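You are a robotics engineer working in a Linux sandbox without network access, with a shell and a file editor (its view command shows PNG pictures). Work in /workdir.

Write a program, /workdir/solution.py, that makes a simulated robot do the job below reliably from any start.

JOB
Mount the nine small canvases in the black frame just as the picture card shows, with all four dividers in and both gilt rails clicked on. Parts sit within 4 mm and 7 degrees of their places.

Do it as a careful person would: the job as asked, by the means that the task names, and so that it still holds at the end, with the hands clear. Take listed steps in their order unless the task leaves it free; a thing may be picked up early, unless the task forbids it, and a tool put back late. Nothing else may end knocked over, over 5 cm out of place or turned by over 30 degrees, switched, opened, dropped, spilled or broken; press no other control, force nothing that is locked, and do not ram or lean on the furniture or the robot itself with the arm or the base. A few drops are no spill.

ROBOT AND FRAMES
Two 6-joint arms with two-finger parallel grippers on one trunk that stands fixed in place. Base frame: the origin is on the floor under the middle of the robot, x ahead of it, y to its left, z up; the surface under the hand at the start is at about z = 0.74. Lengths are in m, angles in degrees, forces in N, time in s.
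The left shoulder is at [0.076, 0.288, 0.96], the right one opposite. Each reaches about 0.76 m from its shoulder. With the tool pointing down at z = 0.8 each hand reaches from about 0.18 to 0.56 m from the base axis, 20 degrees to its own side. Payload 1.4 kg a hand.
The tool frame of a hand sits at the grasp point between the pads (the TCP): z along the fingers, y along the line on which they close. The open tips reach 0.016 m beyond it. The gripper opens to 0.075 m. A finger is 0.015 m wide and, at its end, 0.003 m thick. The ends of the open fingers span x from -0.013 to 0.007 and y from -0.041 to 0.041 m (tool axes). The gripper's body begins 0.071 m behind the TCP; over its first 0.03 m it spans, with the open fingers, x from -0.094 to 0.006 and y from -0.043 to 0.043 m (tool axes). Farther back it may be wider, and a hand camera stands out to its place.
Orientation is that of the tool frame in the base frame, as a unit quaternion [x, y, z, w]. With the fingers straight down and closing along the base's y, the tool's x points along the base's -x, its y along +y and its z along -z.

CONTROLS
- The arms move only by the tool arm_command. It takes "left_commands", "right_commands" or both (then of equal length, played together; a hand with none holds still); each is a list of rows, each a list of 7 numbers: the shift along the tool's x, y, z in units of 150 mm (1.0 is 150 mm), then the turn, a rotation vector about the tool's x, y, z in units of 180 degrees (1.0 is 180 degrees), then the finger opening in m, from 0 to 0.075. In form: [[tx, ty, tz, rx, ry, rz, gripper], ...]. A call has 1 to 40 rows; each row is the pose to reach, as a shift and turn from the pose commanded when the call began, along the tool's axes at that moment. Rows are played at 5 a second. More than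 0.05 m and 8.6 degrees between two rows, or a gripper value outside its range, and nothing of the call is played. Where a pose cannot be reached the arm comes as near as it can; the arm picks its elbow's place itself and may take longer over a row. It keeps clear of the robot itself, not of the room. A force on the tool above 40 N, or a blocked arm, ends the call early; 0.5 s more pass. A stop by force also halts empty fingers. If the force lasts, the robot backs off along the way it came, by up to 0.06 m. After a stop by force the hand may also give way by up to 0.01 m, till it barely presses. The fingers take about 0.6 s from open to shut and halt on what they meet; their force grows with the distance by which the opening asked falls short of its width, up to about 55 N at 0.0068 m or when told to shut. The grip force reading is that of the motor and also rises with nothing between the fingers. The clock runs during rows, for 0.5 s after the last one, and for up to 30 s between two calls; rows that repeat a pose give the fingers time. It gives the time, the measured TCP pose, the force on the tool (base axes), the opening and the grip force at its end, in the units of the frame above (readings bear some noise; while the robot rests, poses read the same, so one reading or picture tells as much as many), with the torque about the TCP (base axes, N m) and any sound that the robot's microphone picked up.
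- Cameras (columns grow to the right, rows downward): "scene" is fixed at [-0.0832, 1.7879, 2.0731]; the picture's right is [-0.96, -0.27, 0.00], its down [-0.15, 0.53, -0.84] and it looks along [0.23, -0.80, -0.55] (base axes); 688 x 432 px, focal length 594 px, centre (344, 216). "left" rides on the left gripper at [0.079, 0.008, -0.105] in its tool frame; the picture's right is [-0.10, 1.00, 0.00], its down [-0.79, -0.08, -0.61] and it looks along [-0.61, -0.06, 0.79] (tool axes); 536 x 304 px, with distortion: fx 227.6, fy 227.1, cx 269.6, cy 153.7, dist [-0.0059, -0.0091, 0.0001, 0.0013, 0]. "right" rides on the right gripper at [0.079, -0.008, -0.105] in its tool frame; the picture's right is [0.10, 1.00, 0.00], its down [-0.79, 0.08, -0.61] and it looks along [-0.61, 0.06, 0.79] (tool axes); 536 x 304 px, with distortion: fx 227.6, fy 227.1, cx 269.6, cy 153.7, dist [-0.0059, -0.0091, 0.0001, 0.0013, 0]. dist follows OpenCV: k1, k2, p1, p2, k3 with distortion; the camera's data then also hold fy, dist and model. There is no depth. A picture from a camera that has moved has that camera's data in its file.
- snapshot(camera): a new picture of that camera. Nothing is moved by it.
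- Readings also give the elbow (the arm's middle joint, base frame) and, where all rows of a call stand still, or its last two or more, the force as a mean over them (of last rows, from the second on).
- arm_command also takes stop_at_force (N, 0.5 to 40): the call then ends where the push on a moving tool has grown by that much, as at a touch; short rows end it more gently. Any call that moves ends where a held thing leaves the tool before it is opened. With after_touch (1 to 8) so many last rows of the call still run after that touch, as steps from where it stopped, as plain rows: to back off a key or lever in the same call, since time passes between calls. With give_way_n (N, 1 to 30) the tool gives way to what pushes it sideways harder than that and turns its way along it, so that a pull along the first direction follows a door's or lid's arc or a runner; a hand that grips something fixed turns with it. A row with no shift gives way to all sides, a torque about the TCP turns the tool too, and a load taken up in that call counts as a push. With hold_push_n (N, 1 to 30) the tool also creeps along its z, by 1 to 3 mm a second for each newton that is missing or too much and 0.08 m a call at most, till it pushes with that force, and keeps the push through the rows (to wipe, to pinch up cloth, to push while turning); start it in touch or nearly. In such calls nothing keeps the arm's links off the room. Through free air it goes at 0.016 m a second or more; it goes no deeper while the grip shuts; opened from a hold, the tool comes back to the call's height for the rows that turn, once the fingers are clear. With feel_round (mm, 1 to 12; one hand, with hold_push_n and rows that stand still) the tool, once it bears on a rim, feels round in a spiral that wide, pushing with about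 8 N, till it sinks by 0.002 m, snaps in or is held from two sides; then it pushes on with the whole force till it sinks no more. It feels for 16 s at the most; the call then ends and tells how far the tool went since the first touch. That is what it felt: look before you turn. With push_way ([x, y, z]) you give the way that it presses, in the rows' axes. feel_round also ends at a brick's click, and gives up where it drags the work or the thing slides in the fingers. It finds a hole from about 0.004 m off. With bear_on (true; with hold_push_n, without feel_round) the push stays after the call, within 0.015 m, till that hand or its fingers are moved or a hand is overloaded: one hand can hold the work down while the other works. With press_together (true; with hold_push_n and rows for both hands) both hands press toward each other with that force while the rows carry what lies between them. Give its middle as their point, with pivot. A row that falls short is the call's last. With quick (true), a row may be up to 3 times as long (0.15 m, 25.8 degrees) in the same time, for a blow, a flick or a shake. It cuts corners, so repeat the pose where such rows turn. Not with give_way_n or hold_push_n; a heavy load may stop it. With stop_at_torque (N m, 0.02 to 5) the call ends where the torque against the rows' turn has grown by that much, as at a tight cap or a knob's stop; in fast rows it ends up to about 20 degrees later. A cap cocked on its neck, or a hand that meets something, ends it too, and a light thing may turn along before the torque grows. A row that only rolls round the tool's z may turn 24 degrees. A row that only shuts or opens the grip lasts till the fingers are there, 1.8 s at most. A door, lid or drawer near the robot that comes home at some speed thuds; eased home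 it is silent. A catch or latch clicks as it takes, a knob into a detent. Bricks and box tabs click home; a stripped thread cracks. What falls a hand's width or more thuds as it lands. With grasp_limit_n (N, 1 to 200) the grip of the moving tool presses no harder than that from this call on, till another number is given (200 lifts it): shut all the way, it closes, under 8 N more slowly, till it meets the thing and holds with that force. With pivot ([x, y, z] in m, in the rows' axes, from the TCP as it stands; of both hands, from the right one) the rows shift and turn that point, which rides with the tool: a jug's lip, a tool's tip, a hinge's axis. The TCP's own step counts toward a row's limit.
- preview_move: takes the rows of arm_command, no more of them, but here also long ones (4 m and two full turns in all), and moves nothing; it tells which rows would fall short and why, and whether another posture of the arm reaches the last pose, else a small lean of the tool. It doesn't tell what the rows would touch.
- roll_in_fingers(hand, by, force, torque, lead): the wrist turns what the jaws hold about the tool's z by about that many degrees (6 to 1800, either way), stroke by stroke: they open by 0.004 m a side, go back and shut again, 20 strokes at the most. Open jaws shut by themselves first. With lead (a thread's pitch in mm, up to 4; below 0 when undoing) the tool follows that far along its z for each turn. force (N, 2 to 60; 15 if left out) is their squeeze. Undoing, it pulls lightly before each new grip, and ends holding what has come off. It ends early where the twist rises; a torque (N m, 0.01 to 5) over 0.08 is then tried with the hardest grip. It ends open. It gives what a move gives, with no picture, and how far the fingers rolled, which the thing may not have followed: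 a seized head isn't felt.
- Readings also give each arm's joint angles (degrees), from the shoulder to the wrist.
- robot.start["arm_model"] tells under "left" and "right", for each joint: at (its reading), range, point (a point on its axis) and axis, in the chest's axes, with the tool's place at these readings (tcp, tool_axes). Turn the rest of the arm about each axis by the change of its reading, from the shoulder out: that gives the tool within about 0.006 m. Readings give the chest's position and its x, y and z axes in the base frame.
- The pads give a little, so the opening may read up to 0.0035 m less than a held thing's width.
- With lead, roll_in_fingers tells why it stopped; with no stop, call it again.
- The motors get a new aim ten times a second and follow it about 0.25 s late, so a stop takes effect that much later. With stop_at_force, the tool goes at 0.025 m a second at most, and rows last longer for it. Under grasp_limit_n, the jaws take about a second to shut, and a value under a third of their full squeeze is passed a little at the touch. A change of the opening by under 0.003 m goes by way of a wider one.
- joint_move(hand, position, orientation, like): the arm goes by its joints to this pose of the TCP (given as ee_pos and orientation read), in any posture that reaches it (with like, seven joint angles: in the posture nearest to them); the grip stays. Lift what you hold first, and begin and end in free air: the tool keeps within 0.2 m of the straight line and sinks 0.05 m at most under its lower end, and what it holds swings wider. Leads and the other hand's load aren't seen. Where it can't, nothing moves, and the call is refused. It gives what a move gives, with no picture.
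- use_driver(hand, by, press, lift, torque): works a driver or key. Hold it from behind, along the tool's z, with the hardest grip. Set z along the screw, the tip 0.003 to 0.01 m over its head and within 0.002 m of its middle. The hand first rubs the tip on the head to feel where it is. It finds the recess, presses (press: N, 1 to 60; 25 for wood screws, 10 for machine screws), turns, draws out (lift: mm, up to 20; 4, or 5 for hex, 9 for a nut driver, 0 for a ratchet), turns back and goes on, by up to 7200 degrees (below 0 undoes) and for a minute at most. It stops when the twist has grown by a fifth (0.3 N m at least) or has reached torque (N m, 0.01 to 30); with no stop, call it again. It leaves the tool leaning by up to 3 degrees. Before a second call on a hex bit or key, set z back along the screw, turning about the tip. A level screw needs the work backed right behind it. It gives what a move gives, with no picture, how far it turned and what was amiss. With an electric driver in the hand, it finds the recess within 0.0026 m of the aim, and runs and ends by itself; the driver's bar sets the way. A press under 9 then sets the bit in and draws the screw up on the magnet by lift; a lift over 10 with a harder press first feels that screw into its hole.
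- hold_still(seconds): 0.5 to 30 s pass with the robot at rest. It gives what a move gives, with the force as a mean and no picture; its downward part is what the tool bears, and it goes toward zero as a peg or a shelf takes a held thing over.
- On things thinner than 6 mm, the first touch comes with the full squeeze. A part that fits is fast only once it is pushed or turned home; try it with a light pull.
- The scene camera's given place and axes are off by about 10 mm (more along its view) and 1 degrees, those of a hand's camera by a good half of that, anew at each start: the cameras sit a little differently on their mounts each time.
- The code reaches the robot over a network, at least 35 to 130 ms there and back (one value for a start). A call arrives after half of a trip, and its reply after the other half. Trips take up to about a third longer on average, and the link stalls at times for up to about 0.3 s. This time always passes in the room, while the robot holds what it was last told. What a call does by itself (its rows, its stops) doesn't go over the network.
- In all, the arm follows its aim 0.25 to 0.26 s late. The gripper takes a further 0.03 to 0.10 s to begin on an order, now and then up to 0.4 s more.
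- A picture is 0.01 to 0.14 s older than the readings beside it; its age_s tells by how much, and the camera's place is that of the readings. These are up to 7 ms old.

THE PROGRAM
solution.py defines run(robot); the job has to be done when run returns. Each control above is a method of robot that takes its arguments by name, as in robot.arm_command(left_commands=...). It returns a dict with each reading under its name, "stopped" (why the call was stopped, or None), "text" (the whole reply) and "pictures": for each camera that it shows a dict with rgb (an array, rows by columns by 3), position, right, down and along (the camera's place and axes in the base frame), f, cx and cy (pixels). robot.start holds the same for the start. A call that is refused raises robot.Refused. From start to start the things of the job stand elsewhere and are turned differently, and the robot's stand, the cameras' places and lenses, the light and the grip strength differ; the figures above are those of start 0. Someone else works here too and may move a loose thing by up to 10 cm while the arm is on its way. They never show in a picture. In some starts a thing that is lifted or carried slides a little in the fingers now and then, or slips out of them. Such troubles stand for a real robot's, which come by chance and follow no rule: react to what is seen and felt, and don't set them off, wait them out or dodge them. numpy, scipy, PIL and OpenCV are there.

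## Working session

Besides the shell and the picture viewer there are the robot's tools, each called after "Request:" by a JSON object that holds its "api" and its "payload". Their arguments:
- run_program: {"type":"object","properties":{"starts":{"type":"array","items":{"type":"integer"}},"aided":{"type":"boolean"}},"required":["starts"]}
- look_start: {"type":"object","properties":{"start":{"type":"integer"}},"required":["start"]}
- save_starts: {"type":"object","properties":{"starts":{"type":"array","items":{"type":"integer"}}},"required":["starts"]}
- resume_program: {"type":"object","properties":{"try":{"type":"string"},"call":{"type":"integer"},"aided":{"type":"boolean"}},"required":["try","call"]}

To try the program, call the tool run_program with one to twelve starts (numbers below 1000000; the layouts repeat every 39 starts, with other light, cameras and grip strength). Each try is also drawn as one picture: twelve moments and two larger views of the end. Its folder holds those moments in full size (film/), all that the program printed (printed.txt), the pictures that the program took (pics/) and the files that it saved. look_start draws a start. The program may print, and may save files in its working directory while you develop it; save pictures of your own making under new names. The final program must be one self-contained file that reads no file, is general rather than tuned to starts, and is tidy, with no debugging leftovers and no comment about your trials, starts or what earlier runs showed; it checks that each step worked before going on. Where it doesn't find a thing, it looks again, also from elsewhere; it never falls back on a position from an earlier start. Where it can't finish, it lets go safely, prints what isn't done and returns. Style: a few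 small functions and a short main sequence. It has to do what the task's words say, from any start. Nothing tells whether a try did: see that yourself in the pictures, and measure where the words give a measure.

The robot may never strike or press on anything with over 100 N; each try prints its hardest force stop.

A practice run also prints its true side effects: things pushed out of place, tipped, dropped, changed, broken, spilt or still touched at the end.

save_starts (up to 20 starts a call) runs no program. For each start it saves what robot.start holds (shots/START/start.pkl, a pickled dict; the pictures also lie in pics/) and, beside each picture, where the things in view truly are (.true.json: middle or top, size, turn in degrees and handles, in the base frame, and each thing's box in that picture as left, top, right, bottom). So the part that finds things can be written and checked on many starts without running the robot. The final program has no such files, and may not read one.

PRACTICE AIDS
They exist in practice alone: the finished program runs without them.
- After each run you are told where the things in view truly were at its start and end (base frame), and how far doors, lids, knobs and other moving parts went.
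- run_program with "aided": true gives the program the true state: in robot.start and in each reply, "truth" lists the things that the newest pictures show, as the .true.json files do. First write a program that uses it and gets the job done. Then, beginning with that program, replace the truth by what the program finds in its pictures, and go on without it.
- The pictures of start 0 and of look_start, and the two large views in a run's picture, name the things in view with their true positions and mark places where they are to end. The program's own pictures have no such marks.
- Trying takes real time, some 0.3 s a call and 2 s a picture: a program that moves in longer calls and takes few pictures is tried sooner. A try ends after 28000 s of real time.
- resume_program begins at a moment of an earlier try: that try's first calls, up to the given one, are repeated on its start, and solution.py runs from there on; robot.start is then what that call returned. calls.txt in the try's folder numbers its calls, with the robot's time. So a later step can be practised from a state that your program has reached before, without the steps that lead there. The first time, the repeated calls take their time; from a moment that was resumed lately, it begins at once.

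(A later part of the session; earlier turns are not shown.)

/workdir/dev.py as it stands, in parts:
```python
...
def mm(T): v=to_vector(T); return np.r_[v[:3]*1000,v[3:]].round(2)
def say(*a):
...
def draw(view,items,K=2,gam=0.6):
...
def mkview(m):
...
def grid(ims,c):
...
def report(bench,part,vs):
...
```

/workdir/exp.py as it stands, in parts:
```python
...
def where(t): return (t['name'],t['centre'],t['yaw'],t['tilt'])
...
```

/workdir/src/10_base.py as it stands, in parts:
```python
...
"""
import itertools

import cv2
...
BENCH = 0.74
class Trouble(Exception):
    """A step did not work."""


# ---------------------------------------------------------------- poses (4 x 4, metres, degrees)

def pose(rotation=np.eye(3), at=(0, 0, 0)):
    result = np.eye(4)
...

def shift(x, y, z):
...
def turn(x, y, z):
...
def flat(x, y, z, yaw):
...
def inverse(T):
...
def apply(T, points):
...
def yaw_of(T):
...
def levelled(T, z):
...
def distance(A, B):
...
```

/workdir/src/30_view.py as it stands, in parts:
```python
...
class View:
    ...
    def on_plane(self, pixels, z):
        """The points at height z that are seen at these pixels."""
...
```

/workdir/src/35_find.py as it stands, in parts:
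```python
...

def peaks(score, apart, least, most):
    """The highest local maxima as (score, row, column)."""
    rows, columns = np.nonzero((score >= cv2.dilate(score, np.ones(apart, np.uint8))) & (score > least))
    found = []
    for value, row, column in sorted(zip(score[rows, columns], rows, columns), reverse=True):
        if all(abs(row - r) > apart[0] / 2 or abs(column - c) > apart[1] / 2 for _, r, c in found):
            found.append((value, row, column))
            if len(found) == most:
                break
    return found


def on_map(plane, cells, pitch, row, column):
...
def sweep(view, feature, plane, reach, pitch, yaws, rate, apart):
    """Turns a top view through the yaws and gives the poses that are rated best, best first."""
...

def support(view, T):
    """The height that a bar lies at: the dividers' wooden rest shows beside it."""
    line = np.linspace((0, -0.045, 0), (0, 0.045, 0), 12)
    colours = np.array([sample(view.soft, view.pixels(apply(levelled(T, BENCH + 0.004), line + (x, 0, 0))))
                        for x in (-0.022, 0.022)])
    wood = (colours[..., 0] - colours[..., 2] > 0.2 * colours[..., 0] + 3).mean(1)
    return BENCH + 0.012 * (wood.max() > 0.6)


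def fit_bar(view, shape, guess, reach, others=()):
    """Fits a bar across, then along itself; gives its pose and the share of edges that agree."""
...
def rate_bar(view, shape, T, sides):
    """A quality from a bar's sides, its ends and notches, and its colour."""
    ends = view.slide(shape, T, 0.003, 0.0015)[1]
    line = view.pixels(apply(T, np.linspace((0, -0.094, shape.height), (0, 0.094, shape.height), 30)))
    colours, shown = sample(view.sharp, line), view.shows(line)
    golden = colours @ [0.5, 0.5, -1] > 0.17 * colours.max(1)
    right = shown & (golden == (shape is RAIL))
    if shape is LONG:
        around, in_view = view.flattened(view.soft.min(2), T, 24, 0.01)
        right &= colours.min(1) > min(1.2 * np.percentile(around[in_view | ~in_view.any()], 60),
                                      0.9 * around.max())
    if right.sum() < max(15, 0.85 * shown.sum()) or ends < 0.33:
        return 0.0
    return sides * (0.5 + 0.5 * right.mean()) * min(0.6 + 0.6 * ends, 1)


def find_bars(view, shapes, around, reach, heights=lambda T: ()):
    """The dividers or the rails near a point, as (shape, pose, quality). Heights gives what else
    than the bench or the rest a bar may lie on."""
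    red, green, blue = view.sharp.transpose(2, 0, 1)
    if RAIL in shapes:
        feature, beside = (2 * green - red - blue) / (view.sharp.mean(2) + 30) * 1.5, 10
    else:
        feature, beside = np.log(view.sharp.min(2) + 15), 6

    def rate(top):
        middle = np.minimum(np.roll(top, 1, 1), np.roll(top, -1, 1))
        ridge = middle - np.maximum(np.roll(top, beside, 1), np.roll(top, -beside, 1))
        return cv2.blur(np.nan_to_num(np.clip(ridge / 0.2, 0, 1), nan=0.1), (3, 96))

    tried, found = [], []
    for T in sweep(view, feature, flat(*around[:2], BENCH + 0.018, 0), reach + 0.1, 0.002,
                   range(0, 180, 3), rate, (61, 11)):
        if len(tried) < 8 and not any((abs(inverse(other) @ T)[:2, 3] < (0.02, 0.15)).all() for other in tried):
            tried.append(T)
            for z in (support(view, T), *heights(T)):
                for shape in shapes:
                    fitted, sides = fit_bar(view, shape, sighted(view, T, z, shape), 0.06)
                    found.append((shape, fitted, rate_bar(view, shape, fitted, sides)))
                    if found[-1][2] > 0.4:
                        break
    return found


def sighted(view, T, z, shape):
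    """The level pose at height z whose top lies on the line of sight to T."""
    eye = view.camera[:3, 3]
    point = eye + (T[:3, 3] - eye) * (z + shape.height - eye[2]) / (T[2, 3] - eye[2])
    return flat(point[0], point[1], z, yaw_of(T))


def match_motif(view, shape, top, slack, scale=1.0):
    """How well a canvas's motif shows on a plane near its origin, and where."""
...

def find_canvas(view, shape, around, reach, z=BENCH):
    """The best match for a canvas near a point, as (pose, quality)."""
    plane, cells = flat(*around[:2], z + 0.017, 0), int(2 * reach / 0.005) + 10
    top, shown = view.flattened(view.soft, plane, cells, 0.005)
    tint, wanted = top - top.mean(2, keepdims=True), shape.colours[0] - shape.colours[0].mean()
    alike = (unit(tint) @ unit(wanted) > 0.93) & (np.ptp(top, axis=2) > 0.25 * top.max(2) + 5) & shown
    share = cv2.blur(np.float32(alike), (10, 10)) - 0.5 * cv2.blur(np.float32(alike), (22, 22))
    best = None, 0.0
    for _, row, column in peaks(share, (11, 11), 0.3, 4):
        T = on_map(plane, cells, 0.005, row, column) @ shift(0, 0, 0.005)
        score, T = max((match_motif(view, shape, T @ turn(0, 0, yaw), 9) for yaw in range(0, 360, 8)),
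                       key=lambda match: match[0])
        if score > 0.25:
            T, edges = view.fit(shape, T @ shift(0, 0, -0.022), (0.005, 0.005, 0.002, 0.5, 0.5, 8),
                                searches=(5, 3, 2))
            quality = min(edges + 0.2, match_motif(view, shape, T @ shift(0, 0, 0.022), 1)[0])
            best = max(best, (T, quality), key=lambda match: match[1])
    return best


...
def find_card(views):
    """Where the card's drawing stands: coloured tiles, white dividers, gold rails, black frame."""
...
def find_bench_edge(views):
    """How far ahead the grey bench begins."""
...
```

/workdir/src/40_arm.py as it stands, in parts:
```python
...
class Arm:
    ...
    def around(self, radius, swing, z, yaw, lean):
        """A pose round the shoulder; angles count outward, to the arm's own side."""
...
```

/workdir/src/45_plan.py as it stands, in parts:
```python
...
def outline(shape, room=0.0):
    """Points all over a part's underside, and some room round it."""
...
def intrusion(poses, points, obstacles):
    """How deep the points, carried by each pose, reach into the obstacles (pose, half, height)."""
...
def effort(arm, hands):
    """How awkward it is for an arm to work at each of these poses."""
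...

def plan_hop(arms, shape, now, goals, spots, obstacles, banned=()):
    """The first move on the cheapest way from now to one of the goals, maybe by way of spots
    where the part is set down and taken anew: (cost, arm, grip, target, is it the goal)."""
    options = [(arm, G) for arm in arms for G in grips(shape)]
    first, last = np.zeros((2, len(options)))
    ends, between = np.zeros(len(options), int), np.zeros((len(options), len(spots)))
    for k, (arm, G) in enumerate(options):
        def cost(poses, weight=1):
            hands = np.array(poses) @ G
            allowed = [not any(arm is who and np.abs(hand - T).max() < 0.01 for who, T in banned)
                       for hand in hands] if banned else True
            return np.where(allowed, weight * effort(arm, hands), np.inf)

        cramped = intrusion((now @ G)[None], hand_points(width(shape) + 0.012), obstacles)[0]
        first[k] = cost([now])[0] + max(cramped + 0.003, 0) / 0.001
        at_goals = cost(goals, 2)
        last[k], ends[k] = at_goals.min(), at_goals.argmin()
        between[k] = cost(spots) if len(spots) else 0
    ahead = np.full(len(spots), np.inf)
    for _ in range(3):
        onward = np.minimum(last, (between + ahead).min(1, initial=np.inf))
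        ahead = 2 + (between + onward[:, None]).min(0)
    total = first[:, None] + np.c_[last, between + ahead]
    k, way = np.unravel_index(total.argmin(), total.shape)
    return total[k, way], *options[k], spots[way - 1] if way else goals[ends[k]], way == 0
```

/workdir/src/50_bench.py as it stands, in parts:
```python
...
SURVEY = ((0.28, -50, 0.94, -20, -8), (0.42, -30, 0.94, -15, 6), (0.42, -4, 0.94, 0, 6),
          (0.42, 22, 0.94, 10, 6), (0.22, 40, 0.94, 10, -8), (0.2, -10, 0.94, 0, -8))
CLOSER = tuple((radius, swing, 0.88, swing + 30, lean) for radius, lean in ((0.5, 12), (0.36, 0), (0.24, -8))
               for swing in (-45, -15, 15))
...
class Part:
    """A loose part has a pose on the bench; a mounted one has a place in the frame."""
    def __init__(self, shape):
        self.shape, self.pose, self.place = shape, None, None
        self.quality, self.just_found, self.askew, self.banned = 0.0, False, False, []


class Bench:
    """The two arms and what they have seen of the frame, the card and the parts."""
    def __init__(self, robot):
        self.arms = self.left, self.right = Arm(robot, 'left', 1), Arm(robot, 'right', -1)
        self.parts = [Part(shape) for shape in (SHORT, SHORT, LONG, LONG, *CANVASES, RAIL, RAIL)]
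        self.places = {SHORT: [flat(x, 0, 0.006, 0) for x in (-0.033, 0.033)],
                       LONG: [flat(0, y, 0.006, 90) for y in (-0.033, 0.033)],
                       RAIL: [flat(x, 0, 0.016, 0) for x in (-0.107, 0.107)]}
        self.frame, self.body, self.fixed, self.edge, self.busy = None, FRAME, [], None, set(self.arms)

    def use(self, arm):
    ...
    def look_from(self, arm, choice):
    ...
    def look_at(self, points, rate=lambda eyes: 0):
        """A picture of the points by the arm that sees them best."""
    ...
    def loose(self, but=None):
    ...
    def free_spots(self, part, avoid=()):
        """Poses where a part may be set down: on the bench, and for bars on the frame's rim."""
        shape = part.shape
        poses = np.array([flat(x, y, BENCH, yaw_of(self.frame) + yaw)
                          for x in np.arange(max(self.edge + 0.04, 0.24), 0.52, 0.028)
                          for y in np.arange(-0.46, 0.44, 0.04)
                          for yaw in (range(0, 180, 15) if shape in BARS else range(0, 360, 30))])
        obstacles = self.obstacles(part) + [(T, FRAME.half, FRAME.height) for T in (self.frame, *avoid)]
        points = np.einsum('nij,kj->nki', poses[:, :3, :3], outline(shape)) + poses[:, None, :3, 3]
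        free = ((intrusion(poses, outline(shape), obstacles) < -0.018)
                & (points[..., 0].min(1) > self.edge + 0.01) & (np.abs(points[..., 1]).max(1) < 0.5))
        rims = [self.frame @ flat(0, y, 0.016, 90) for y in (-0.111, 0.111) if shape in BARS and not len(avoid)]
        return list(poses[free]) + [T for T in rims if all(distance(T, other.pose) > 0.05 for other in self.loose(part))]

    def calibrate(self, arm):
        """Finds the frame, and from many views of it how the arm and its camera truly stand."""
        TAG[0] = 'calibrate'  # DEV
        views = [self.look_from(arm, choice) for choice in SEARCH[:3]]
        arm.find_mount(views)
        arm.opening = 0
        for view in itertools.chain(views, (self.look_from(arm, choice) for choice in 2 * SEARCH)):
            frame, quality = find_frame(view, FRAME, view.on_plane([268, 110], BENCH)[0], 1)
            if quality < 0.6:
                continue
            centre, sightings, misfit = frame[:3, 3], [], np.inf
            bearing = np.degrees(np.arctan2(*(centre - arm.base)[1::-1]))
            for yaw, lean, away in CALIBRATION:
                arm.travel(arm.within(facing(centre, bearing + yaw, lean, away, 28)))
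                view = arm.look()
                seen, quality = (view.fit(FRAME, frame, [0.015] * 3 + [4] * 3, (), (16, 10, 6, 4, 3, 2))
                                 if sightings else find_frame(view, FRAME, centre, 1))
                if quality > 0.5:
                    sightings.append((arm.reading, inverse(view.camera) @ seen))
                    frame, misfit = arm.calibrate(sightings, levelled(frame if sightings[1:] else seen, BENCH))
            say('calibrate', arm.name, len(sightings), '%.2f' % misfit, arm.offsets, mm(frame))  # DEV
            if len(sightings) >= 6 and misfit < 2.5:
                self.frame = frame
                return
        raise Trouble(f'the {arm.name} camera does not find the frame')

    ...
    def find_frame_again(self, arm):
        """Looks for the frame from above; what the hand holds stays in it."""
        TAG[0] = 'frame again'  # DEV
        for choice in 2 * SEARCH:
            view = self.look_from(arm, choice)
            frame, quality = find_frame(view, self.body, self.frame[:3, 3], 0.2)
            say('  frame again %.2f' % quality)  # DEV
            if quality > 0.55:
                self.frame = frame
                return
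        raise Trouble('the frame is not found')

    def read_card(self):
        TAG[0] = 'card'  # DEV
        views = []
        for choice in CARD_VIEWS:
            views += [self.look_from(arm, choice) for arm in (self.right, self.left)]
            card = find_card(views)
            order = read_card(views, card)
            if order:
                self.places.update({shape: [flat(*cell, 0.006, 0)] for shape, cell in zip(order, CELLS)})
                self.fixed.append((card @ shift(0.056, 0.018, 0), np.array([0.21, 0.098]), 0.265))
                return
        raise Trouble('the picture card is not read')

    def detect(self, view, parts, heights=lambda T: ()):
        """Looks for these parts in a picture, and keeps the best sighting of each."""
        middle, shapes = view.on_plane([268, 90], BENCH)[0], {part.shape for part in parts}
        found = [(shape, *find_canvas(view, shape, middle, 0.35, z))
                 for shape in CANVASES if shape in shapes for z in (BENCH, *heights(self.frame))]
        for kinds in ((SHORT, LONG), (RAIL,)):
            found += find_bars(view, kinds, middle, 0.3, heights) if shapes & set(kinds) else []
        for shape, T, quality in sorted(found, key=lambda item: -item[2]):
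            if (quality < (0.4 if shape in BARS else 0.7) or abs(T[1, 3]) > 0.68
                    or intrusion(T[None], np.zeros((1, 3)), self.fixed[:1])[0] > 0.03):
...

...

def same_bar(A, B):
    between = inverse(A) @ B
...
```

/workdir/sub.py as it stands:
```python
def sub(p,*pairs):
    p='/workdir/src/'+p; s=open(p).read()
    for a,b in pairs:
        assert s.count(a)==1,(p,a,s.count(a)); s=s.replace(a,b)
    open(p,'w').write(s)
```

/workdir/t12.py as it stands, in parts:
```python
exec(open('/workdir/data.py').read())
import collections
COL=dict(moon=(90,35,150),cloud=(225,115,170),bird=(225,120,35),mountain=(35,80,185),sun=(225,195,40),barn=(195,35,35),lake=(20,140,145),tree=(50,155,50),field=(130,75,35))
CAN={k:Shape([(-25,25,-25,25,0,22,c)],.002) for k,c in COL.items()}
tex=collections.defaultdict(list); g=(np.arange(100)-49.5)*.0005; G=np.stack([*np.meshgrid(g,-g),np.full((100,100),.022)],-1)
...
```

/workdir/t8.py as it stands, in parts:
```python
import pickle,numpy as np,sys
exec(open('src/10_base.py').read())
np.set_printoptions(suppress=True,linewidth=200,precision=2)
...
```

View /workdir/v/a.png

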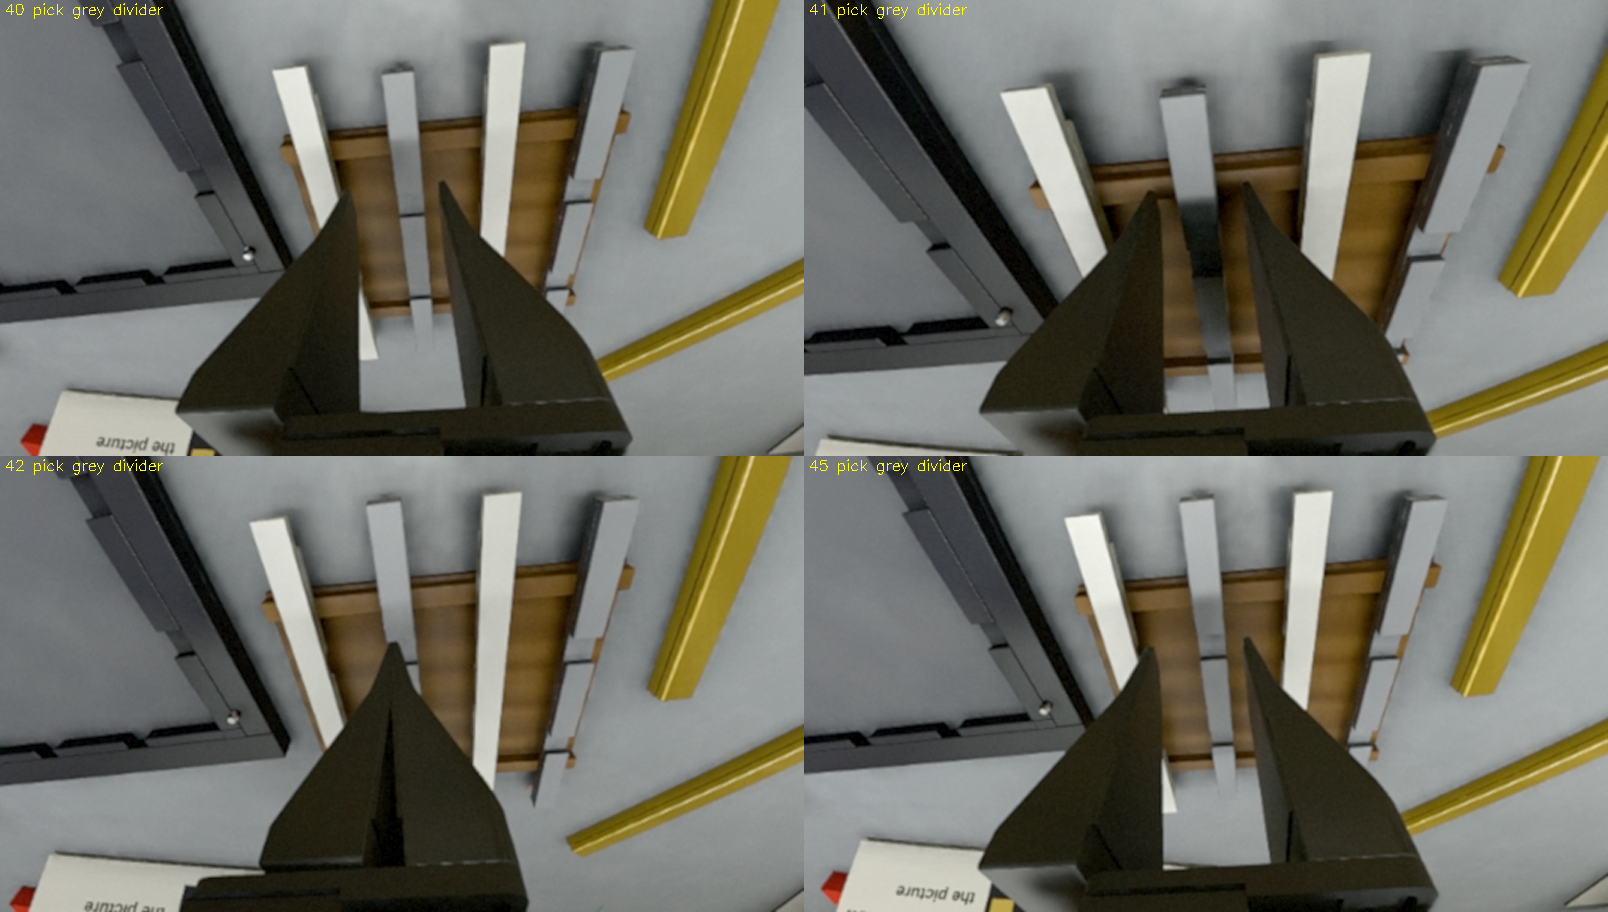

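```bash
cd /workdir; python3 - <<'E'
from sub import sub
sub('35_find.py',
('''def peaks(''','''Sighting = collections.namedtuple('Sighting', 'quality shape pose eye')


def peaks('''),
('''def support(view, T):
    """The height that a bar lies at: the dividers' wooden rest shows beside it."""''','''def support(view, T):
    """The height that a divider lies at: its wooden rest shows beside it."""'''),
('''    golden = colours @ [0.5, 0.5, -1] > 0.17 * colours.max(1)
    right = shown & (golden == (shape is RAIL))
''','''    tinted = colours @ [0.5, 0.5, -1] > 0.17 * colours.max(1)
    golden = tinted & (np.abs(colours[:, 1] / (colours[:, 0] + 1) - 0.88) < 0.2)
    right = shown & (golden if shape is RAIL else ~tinted)
'''),
('''def find_bars(view, shapes, around, reach, heights=lambda T: ()):
    """The dividers or the rails near a point, as (shape, pose, quality). Heights gives what else
    than the bench or the rest a bar may lie on."""''','''def find_bars(view, shapes, around, reach, heights):
    """Sightings of the dividers or of the rails near a point. Heights gives what else than the
    bench or the rest a bar may lie on."""'''),
('''    tried, found = [], []
    for T in sweep(view, feature''','''    tried, found, eye = [], [], view.camera[:3, 3]
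    for T in sweep(view, feature'''),
('''            for z in (support(view, T), *heights(T)):
                for shape in shapes:
                    fitted, sides = fit_bar(view, shape, sighted(view, T, z, shape), 0.06)
                    found.append((shape, fitted, rate_bar(view, shape, fitted, sides)))
                    if found[-1][2] > 0.4:
                        break
    return found


def sighted(view, T, z, shape):
    """The level pose at height z whose top lies on the line of sight to T."""
    eye = view.camera[:3, 3]
    point = eye + (T[:3, 3] - eye) * (z + shape.height - eye[2]) / (T[2, 3] - eye[2])
    return flat(point[0], point[1], z, yaw_of(T))
''','''            for z, shape in itertools.product((BENCH if RAIL in shapes else support(view, T), *heights(T)), shapes):
                guess = sighted(eye, T, z + shape.height) @ shift(0, 0, -shape.height)
                fitted, sides = fit_bar(view, shape, guess, 0.06)
                found.append(Sighting(rate_bar(view, shape, fitted, sides), shape, fitted, eye))
    return found


def sighted(eye, T, z):
    """The level pose at height z on the line of sight to T."""
    return flat(*(eye + (T[:3, 3] - eye) * (z - eye[2]) / (T[2, 3] - eye[2])), yaw_of(T))
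'''),
('''def find_canvas(view, shape, around, reach, z=BENCH):
    """The best match for a canvas near a point, as (pose, quality)."""
    plane, cells = flat(*around[:2], z + 0.017, 0), int(2 * reach / 0.005) + 10
''','''def find_canvas(view, shape, around, reach, heights):
    """Sightings of a canvas near a point; a patch that only has its colour and size is a weak one."""
    plane, cells = flat(*around[:2], BENCH + 0.017, 0), int(2 * reach / 0.005) + 10
'''),
('''    best = None, 0.0
    for _, row, column in peaks(share, (11, 11), 0.3, 4):
        T = on_map(plane, cells, 0.005, row, column) @ shift(0, 0, 0.005)
        score, T = max((match_motif(view, shape, T @ turn(0, 0, yaw), 9) for yaw in range(0, 360, 8)),
                       key=lambda match: match[0])
        if score > 0.25:
            T, edges = view.fit(shape, T @ shift(0, 0, -0.022), (0.005, 0.005, 0.002, 0.5, 0.5, 8),
                                searches=(5, 3, 2))
            quality = min(edges + 0.2, match_motif(view, shape, T @ shift(0, 0, 0.022), 1)[0])
            best = max(best, (T, quality), key=lambda match: match[1])
    return best
''','''    found, eye = [], view.camera[:3, 3]
    for likeness, row, column in peaks(share, (11, 11), 0.3, 4):
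        patch = on_map(plane, cells, 0.005, row, column)
        found.append(Sighting(0.4 * likeness, shape, levelled(patch, BENCH), eye))
        for z in (BENCH, *heights(patch)):
            T = sighted(eye, patch, z + 0.017) @ shift(0, 0, 0.005)
            score, T = max((match_motif(view, shape, T @ turn(0, 0, yaw), 9) for yaw in range(0, 360, 8)),
                           key=lambda match: match[0])
            if score > 0.25:
                T, edges = view.fit(shape, T @ shift(0, 0, -0.022), (0.005, 0.005, 0.002, 0.5, 0.5, 8),
                                    searches=(5, 3, 2))
                motif = match_motif(view, shape, T @ shift(0, 0, 0.022), 1)[0]
                found.append(Sighting(min(edges + 0.2, motif) * (0.9 + 0.1 * edges), shape, T, eye))
    return found
'''))
sub('10_base.py',('import itertools\n','import collections\nimport itertools\n'))
s=open('src/50_bench.py').read()
a=s.index('    def detect(self'); b=s.index('def same_bar')
s=s[:a]+'''    def detect(self, view, shapes, heights=lambda T: ()):
        """The sightings of these shapes in a picture that may be loose parts, best first."""
        middle = view.on_plane([268, 90], BENCH)[0]
        found = [seen for shape in CANVASES if shape in shapes for seen in find_canvas(view, shape, middle, 0.35, heights)]
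        for kinds in ((SHORT, LONG), (RAIL,)):
            found += find_bars(view, kinds, middle, 0.3, heights) if set(shapes) & set(kinds) else []
        return sorted((seen for seen in found if seen.quality > 0.22 and seen.shape in shapes
                       and 0.15 < seen.pose[0, 3] < 0.92 and abs(seen.pose[1, 3]) < 0.7
                       and intrusion(seen.pose[None], np.zeros((1, 3)), self.fixed[:1])[0] < 0.01),
                      key=lambda seen: -seen.quality)

    def is_known(self, seen):
        """Whether a sighting shows a part whose place is known."""
        for part in self.parts:
            if part.pose is not None and (part.shape in BARS) == (seen.shape in BARS):
                T = part.pose if part.place is None else self.frame @ part.place
                x, y, _ = np.abs(apply(inverse(T), sighted(seen.eye, seen.pose, T[2, 3])[:3, 3]))
                alike = seen.shape in CANVASES or abs(T[:3, 0] @ seen.pose[:3, 0]) > 0.9
                if alike and x < part.shape.half[0] + 0.007 and y < part.shape.half[1] + 0.015:
                    return True
        return False

    def adopt(self, part, found, doubt=0.0):
        """Takes the best sighting of a part for its pose, if that one is sure enough."""
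        for seen in found:
            if (seen.shape is part.shape and seen.quality > (0.55 if part.shape in BARS else 0.68) - doubt
                    and not self.is_known(seen)):
                part.pose, part.quality = seen.pose, seen.quality
                return True
        return False

    def survey(self):
        """Finds the parts, the rest under the dividers and the free part of the bench."""
        TAG[0] = 'survey'  # DEV
        views = {arm: [self.look_from(arm, choice) for choice in SURVEY] for arm in self.arms}
        found = sorted((seen for arm, shapes in zip(self.arms, (BARS, CANVASES)) for view in views[arm]
                        for seen in self.detect(view, shapes)), key=lambda seen: -seen.quality)
        for part in [part for part in self.parts if not self.adopt(part, found)]:
            self.locate(part, *[seen.pose for seen in found if seen.shape is part.shape and not self.is_known(seen)][:2])
        for part in self.parts: report(self, part, sum(views.values(), []))  # DEV
        self.edge = find_bench_edge(views[self.left] + views[self.right])
        ys = np.concatenate([apply(part.pose, outline(part.shape))[:, 1] for part in self.loose()])
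        self.span = max(ys.min(), -0.5), min(ys.max() + 0.02, 0.5)
        self.fixed += [(levelled(part.pose, BENCH), np.array([0.024, 0.075]), 0.012) for part in self.loose()
                       if part.shape in (SHORT, LONG) and part.pose[2, 3] > BENCH + 0.007]

    def look_closely(self, part, T):
        """Looks for a part near a pose from close by; tells whether it was found."""
        square = np.array([(x, y, 0) for x in (-0.1, 0.1) for y in (-0.1, 0.1)])
        view = self.look_at(square + (*T[:2, 3], BENCH))
        return self.adopt(part, self.detect(view, [part.shape], self.heights_at), 0.14)

    def locate(self, part, *hints):
        """Looks for a part that is not where it was thought: near the hints first, then all over."""
        TAG[0] = 'locate'  # DEV
        part.pose, checked = None, list(hints)
        stations = [(arm, choice) for choices in (SURVEY, CLOSER) for arm in
                    sorted(self.arms, key=lambda arm: (arm is self.left) != (part.shape in BARS)) for choice in choices]
        any(self.look_closely(part, T) for T in hints)
        while part.pose is None and stations:
            found = self.detect(self.look_from(*stations.pop(0)), [part.shape], self.heights_at)
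            self.adopt(part, found)
            for seen in found[:4]:
                if part.pose is None and not self.is_known(seen) and all(distance(seen.pose, T) > 0.04 for T in checked):
                    checked.append(seen.pose)
                    self.look_closely(part, seen.pose)
        if part.pose is None:
            raise Lost(f'a {part.shape.name} is not found')
        on_rest = (intrusion(part.pose[None], np.array([(0, y, -0.008) for y in (-0.05, 0.05)]), self.fixed[1:])[0] > 0
                   and abs(part.pose[2, 3] - BENCH - 0.012) < 0.005 and part.shape in (SHORT, LONG))
        part.just_found = True
        part.askew = distance(part.pose, self.frame) < 0.15 or (part.pose[2, 3] > BENCH + 0.004 and not on_rest)
        say('  located', part.shape.name, mm(part.pose), '%.2f' % part.quality, part.askew)  # DEV
'''
open('src/50_bench.py','w').write(s)
sub('50_bench.py',
('''        self.arms = self.left, self.right = Arm(robot, 'left', 1), Arm(robot, 'right', -1)
''','''        self.sounds, self.hold = [], None
        self.arms = self.left, self.right = Arm(robot, 'left', 1, self.sounds), Arm(robot, 'right', -1, self.sounds)
'''),
('''        self.frame, self.body, self.fixed, self.edge, self.busy = None, FRAME, [], None, set(self.arms)
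''','''        self.frame, self.body, self.fixed, self.busy = None, FRAME, [], set(self.arms)
        self.edge, self.span = None, None
'''),
('''        self.quality, self.just_found, self.askew, self.banned = 0.0, False, False, []
''','''        self.quality, self.just_found, self.askew, self.misses = 0.0, False, False, 0
'''),
('''        points = np.einsum('nij,kj->nki', poses[:, :3, :3], outline(shape)) + poses[:, None, :3, 3]
        free = ((intrusion(poses, outline(shape), obstacles) < -0.018)
                & (points[..., 0].min(1) > self.edge + 0.01) & (np.abs(points[..., 1]).max(1) < 0.5))
''','''        x, y, _ = np.moveaxis(carried(poses, outline(shape)), -1, 0)
        free = ((intrusion(poses, outline(shape), obstacles) < -0.018) & (x.min(1) > self.edge + 0.01)
                & (y.min(1) > self.span[0]) & (y.max(1) < self.span[1]))
'''),
('''                self.fixed.append((card @''','''                self.left.card = self.right.card = card
                self.fixed.append((card @'''))
sub('10_base.py',('''    """A step did not work."""
''','''    """A step did not work."""


class Lost(Exception):
    """Something is not found, however it is looked for."""
'''))
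sub('50_bench.py',("raise Trouble(f'the {arm.name} camera","raise Lost(f'the {arm.name} camera"),("raise Trouble('the frame is not found')","raise Lost('the frame is not found')"),("raise Trouble('the picture card","raise Lost('the picture card"))
sub('45_plan.py',('''spots, obstacles, banned=()):''','''spots, obstacles):'''),
('''        def cost(poses, weight=1):
            hands = np.array(poses) @ G
            allowed = [not any(arm is who and np.abs(hand - T).max() < 0.01 for who, T in banned)
                       for hand in hands] if banned else True
            return np.where(allowed, weight * effort(arm, hands), np.inf)

''',''),
('''cost([now])[0] +''','''effort(arm, now @ G) +'''),
('''cost(goals, 2)''','''2 * effort(arm, np.array(goals) @ G)'''),
('''cost(spots) if''','''effort(arm, np.array(spots) @ G) if'''))
E
cat > t32.py <<'E'
# offline survey replay
exec(open('dev.py').read())
import sys
def fake(d,V):
    b=Bench.__new__(Bench); b.parts=[Part(s) for s in (SHORT, SHORT, LONG, LONG, *CANVASES, RAIL, RAIL)]
    card=find_card([mkview(m) for m in V if m['tag']=='card']); b.card=card
    b.fixed=[(card @ shift(0.056, 0.018, 0), np.array([0.21, 0.098]), 0.265)]
    return b
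NM={SHORT:'short divider',LONG:'long divider'}
for d in sorted(sum([glob.glob('runs/'+a) for a in sys.argv[1:]],[])):
    V=views(d); b=fake(d,V); S=[m for m in V if m['tag']=='survey']; t0=time.process_time()
    found=sorted((s for m in S for s in b.detect(mkview(m),BARS if m['arm']=='left' else CANVASES)),key=lambda s:-s.quality)
    ts=[t for m in S for t in m['truth'] or []]
    def err(s,T):
        c=[t for t in ts if t['name']==NM.get(s,s.name)]
        return min([np.linalg.norm(t['centre'][:2]-T[:2,3]) for t in c]+[9])*1000
    out=[]
    for p in b.parts:
        out.append('%.2f/%.0f'%(p.quality,err(p.shape,p.pose)) if b.adopt(p,found) else 'MISS '+p.shape.name+str([('%.2f/%.0f'%(s.quality,err(s.shape,s.pose))) for s in found if s.shape is p.shape and not b.is_known(s)][:4]))
    false=[(s.shape.name[:5],round(float(s.quality),2)) for s in found if err(s.shape,s.pose)>30 and not b.is_known(s)][:5]
    print(d,mm(b.card)[[0,1,5]].round(),'%.0fs'%(time.process_time()-t0),' '.join(out),'FALSE',false)
E
python3 t32.py '022_*' '021_start0'
```

```text
runs/021_start0 [ 774.   66. -102.] 11s 0.94/4 0.88/4 1.00/4 0.88/2 0.96/6 0.97/2 0.89/4 0.93/11 0.93/4 0.86/8 0.93/7 0.92/4 0.92/4 1.00/6 0.88/5 FALSE [('white', 0.68), ('grey ', 0.55), ('gilt ', 0.46), ('bird ', 0.32), ('field', 0.32)]
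runs/022_start0 [ 771.   66. -102.] 11s 0.93/4 0.90/4 1.00/3 0.88/4 0.97/6 0.97/3 0.89/4 0.93/7 0.93/4 0.85/6 0.93/7 0.92/4 0.92/4 1.00/6 0.90/6 FALSE [('white', 0.69), ('grey ', 0.53), ('gilt ', 0.48), ('sun c', 0.42), ('sun c', 0.37)]
runs/022_start23 [650.  63. -90.] 12s 0.94/2 0.92/2 1.00/2 1.00/2 0.95/9 0.99/7 0.88/1 0.96/5 0.93/2 0.93/3 0.93/7 0.96/3 0.84/6 1.00/1 0.98/5 FALSE [('white', 0.75), ('white', 0.44), ('sun c', 0.31), ('bird ', 0.31), ('field', 0.31)]
runs/022_start3 [802.   2. -92.] 11s 0.93/4 0.90/5 1.00/5 1.00/6 0.97/7 0.98/5 0.83/5 0.93/7 0.93/5 0.94/6 0.94/8 0.86/11 MISS field canvas['0.32/6', '0.30/26', '0.30/311', '0.29/11'] 1.00/3 0.99/3 FALSE [('white', 0.41), ('sun c', 0.33), ('bird ', 0.32), ('bird ', 0.3), ('bird ', 0.3)]
runs/022_start7 [581. -58. -88.] 11s 0.95/6 0.94/7 1.00/8 0.99/7 0.96/5 0.98/5 0.92/5 0.97/3 0.93/6 0.95/2 0.93/2 0.89/6 0.90/5 1.00/5 1.00/8 FALSE [('white', 0.55), ('white', 0.38), ('sun c', 0.35), ('sun c', 0.35), ('sun c', 0.34)]
```

```bash
cd /workdir; cat > t33.py <<'E'
import sys
args=sys.argv[1:]; sys.argv=sys.argv[:1]
exec(open('t32.py').read())
ims=[]
for d in sorted(sum([glob.glob('runs/'+a) for a in args],[])):
    V=views(d); b=fake(d,V); S=[m for m in V if m['tag']=='survey' and m['arm']=='left']
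    ts=[t for m in V if m['tag']=='survey' for t in m['truth'] or []]
    for m in S:
        v=mkview(m)
        for s in b.detect(v,BARS):
            c=[t for t in ts if t['name']==NM.get(s.shape,s.shape.name)]
            e=min([np.linalg.norm(t['centre'][:2]-s.pose[:2,3]) for t in c]+[9])*1000
            if e>30 and s.quality>.45:
                print(d,m['n'],s.shape.name,'%.2f'%s.quality,mm(s.pose)[[0,1,2,5]],'%.0f'%e); ims.append(draw(v,[(s.shape,s.pose)],1))
if ims: wr('v/a.png',grid(ims[:9],3))
E
python3 t33.py '022_*'
```

```text
runs/022_start0 25 white divider 0.69 [808.7  232.86 753.41  97.98] 335
runs/022_start0 25 gilt rail 0.48 [885.59 217.86 741.41  95.84] 340
runs/022_start0 28 white divider 0.63 [468.84 285.64 752.27  90.86] 58
runs/022_start0 28 grey divider 0.53 [391.61 199.97 752.1   91.04] 84
runs/022_start23 27 white divider 0.75 [561.45 130.93 753.65  -1.34] 185
runs/022_start23 29 white divider 0.73 [383.04 132.94 751.98  88.78] 41
runs/022_start3 26 white divider 0.61 [519.99  76.12 752.05  85.34] 41
runs/022_start3 28 white divider 0.62 [518.44  69.07 740.35  86.22] 42
runs/022_start7 25 white divider 0.55 [ 730.48 -224.9   752.62   58.07] 497
runs/022_start7 29 white divider 0.74 [384.46 168.57 751.84  87.35] 39
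```

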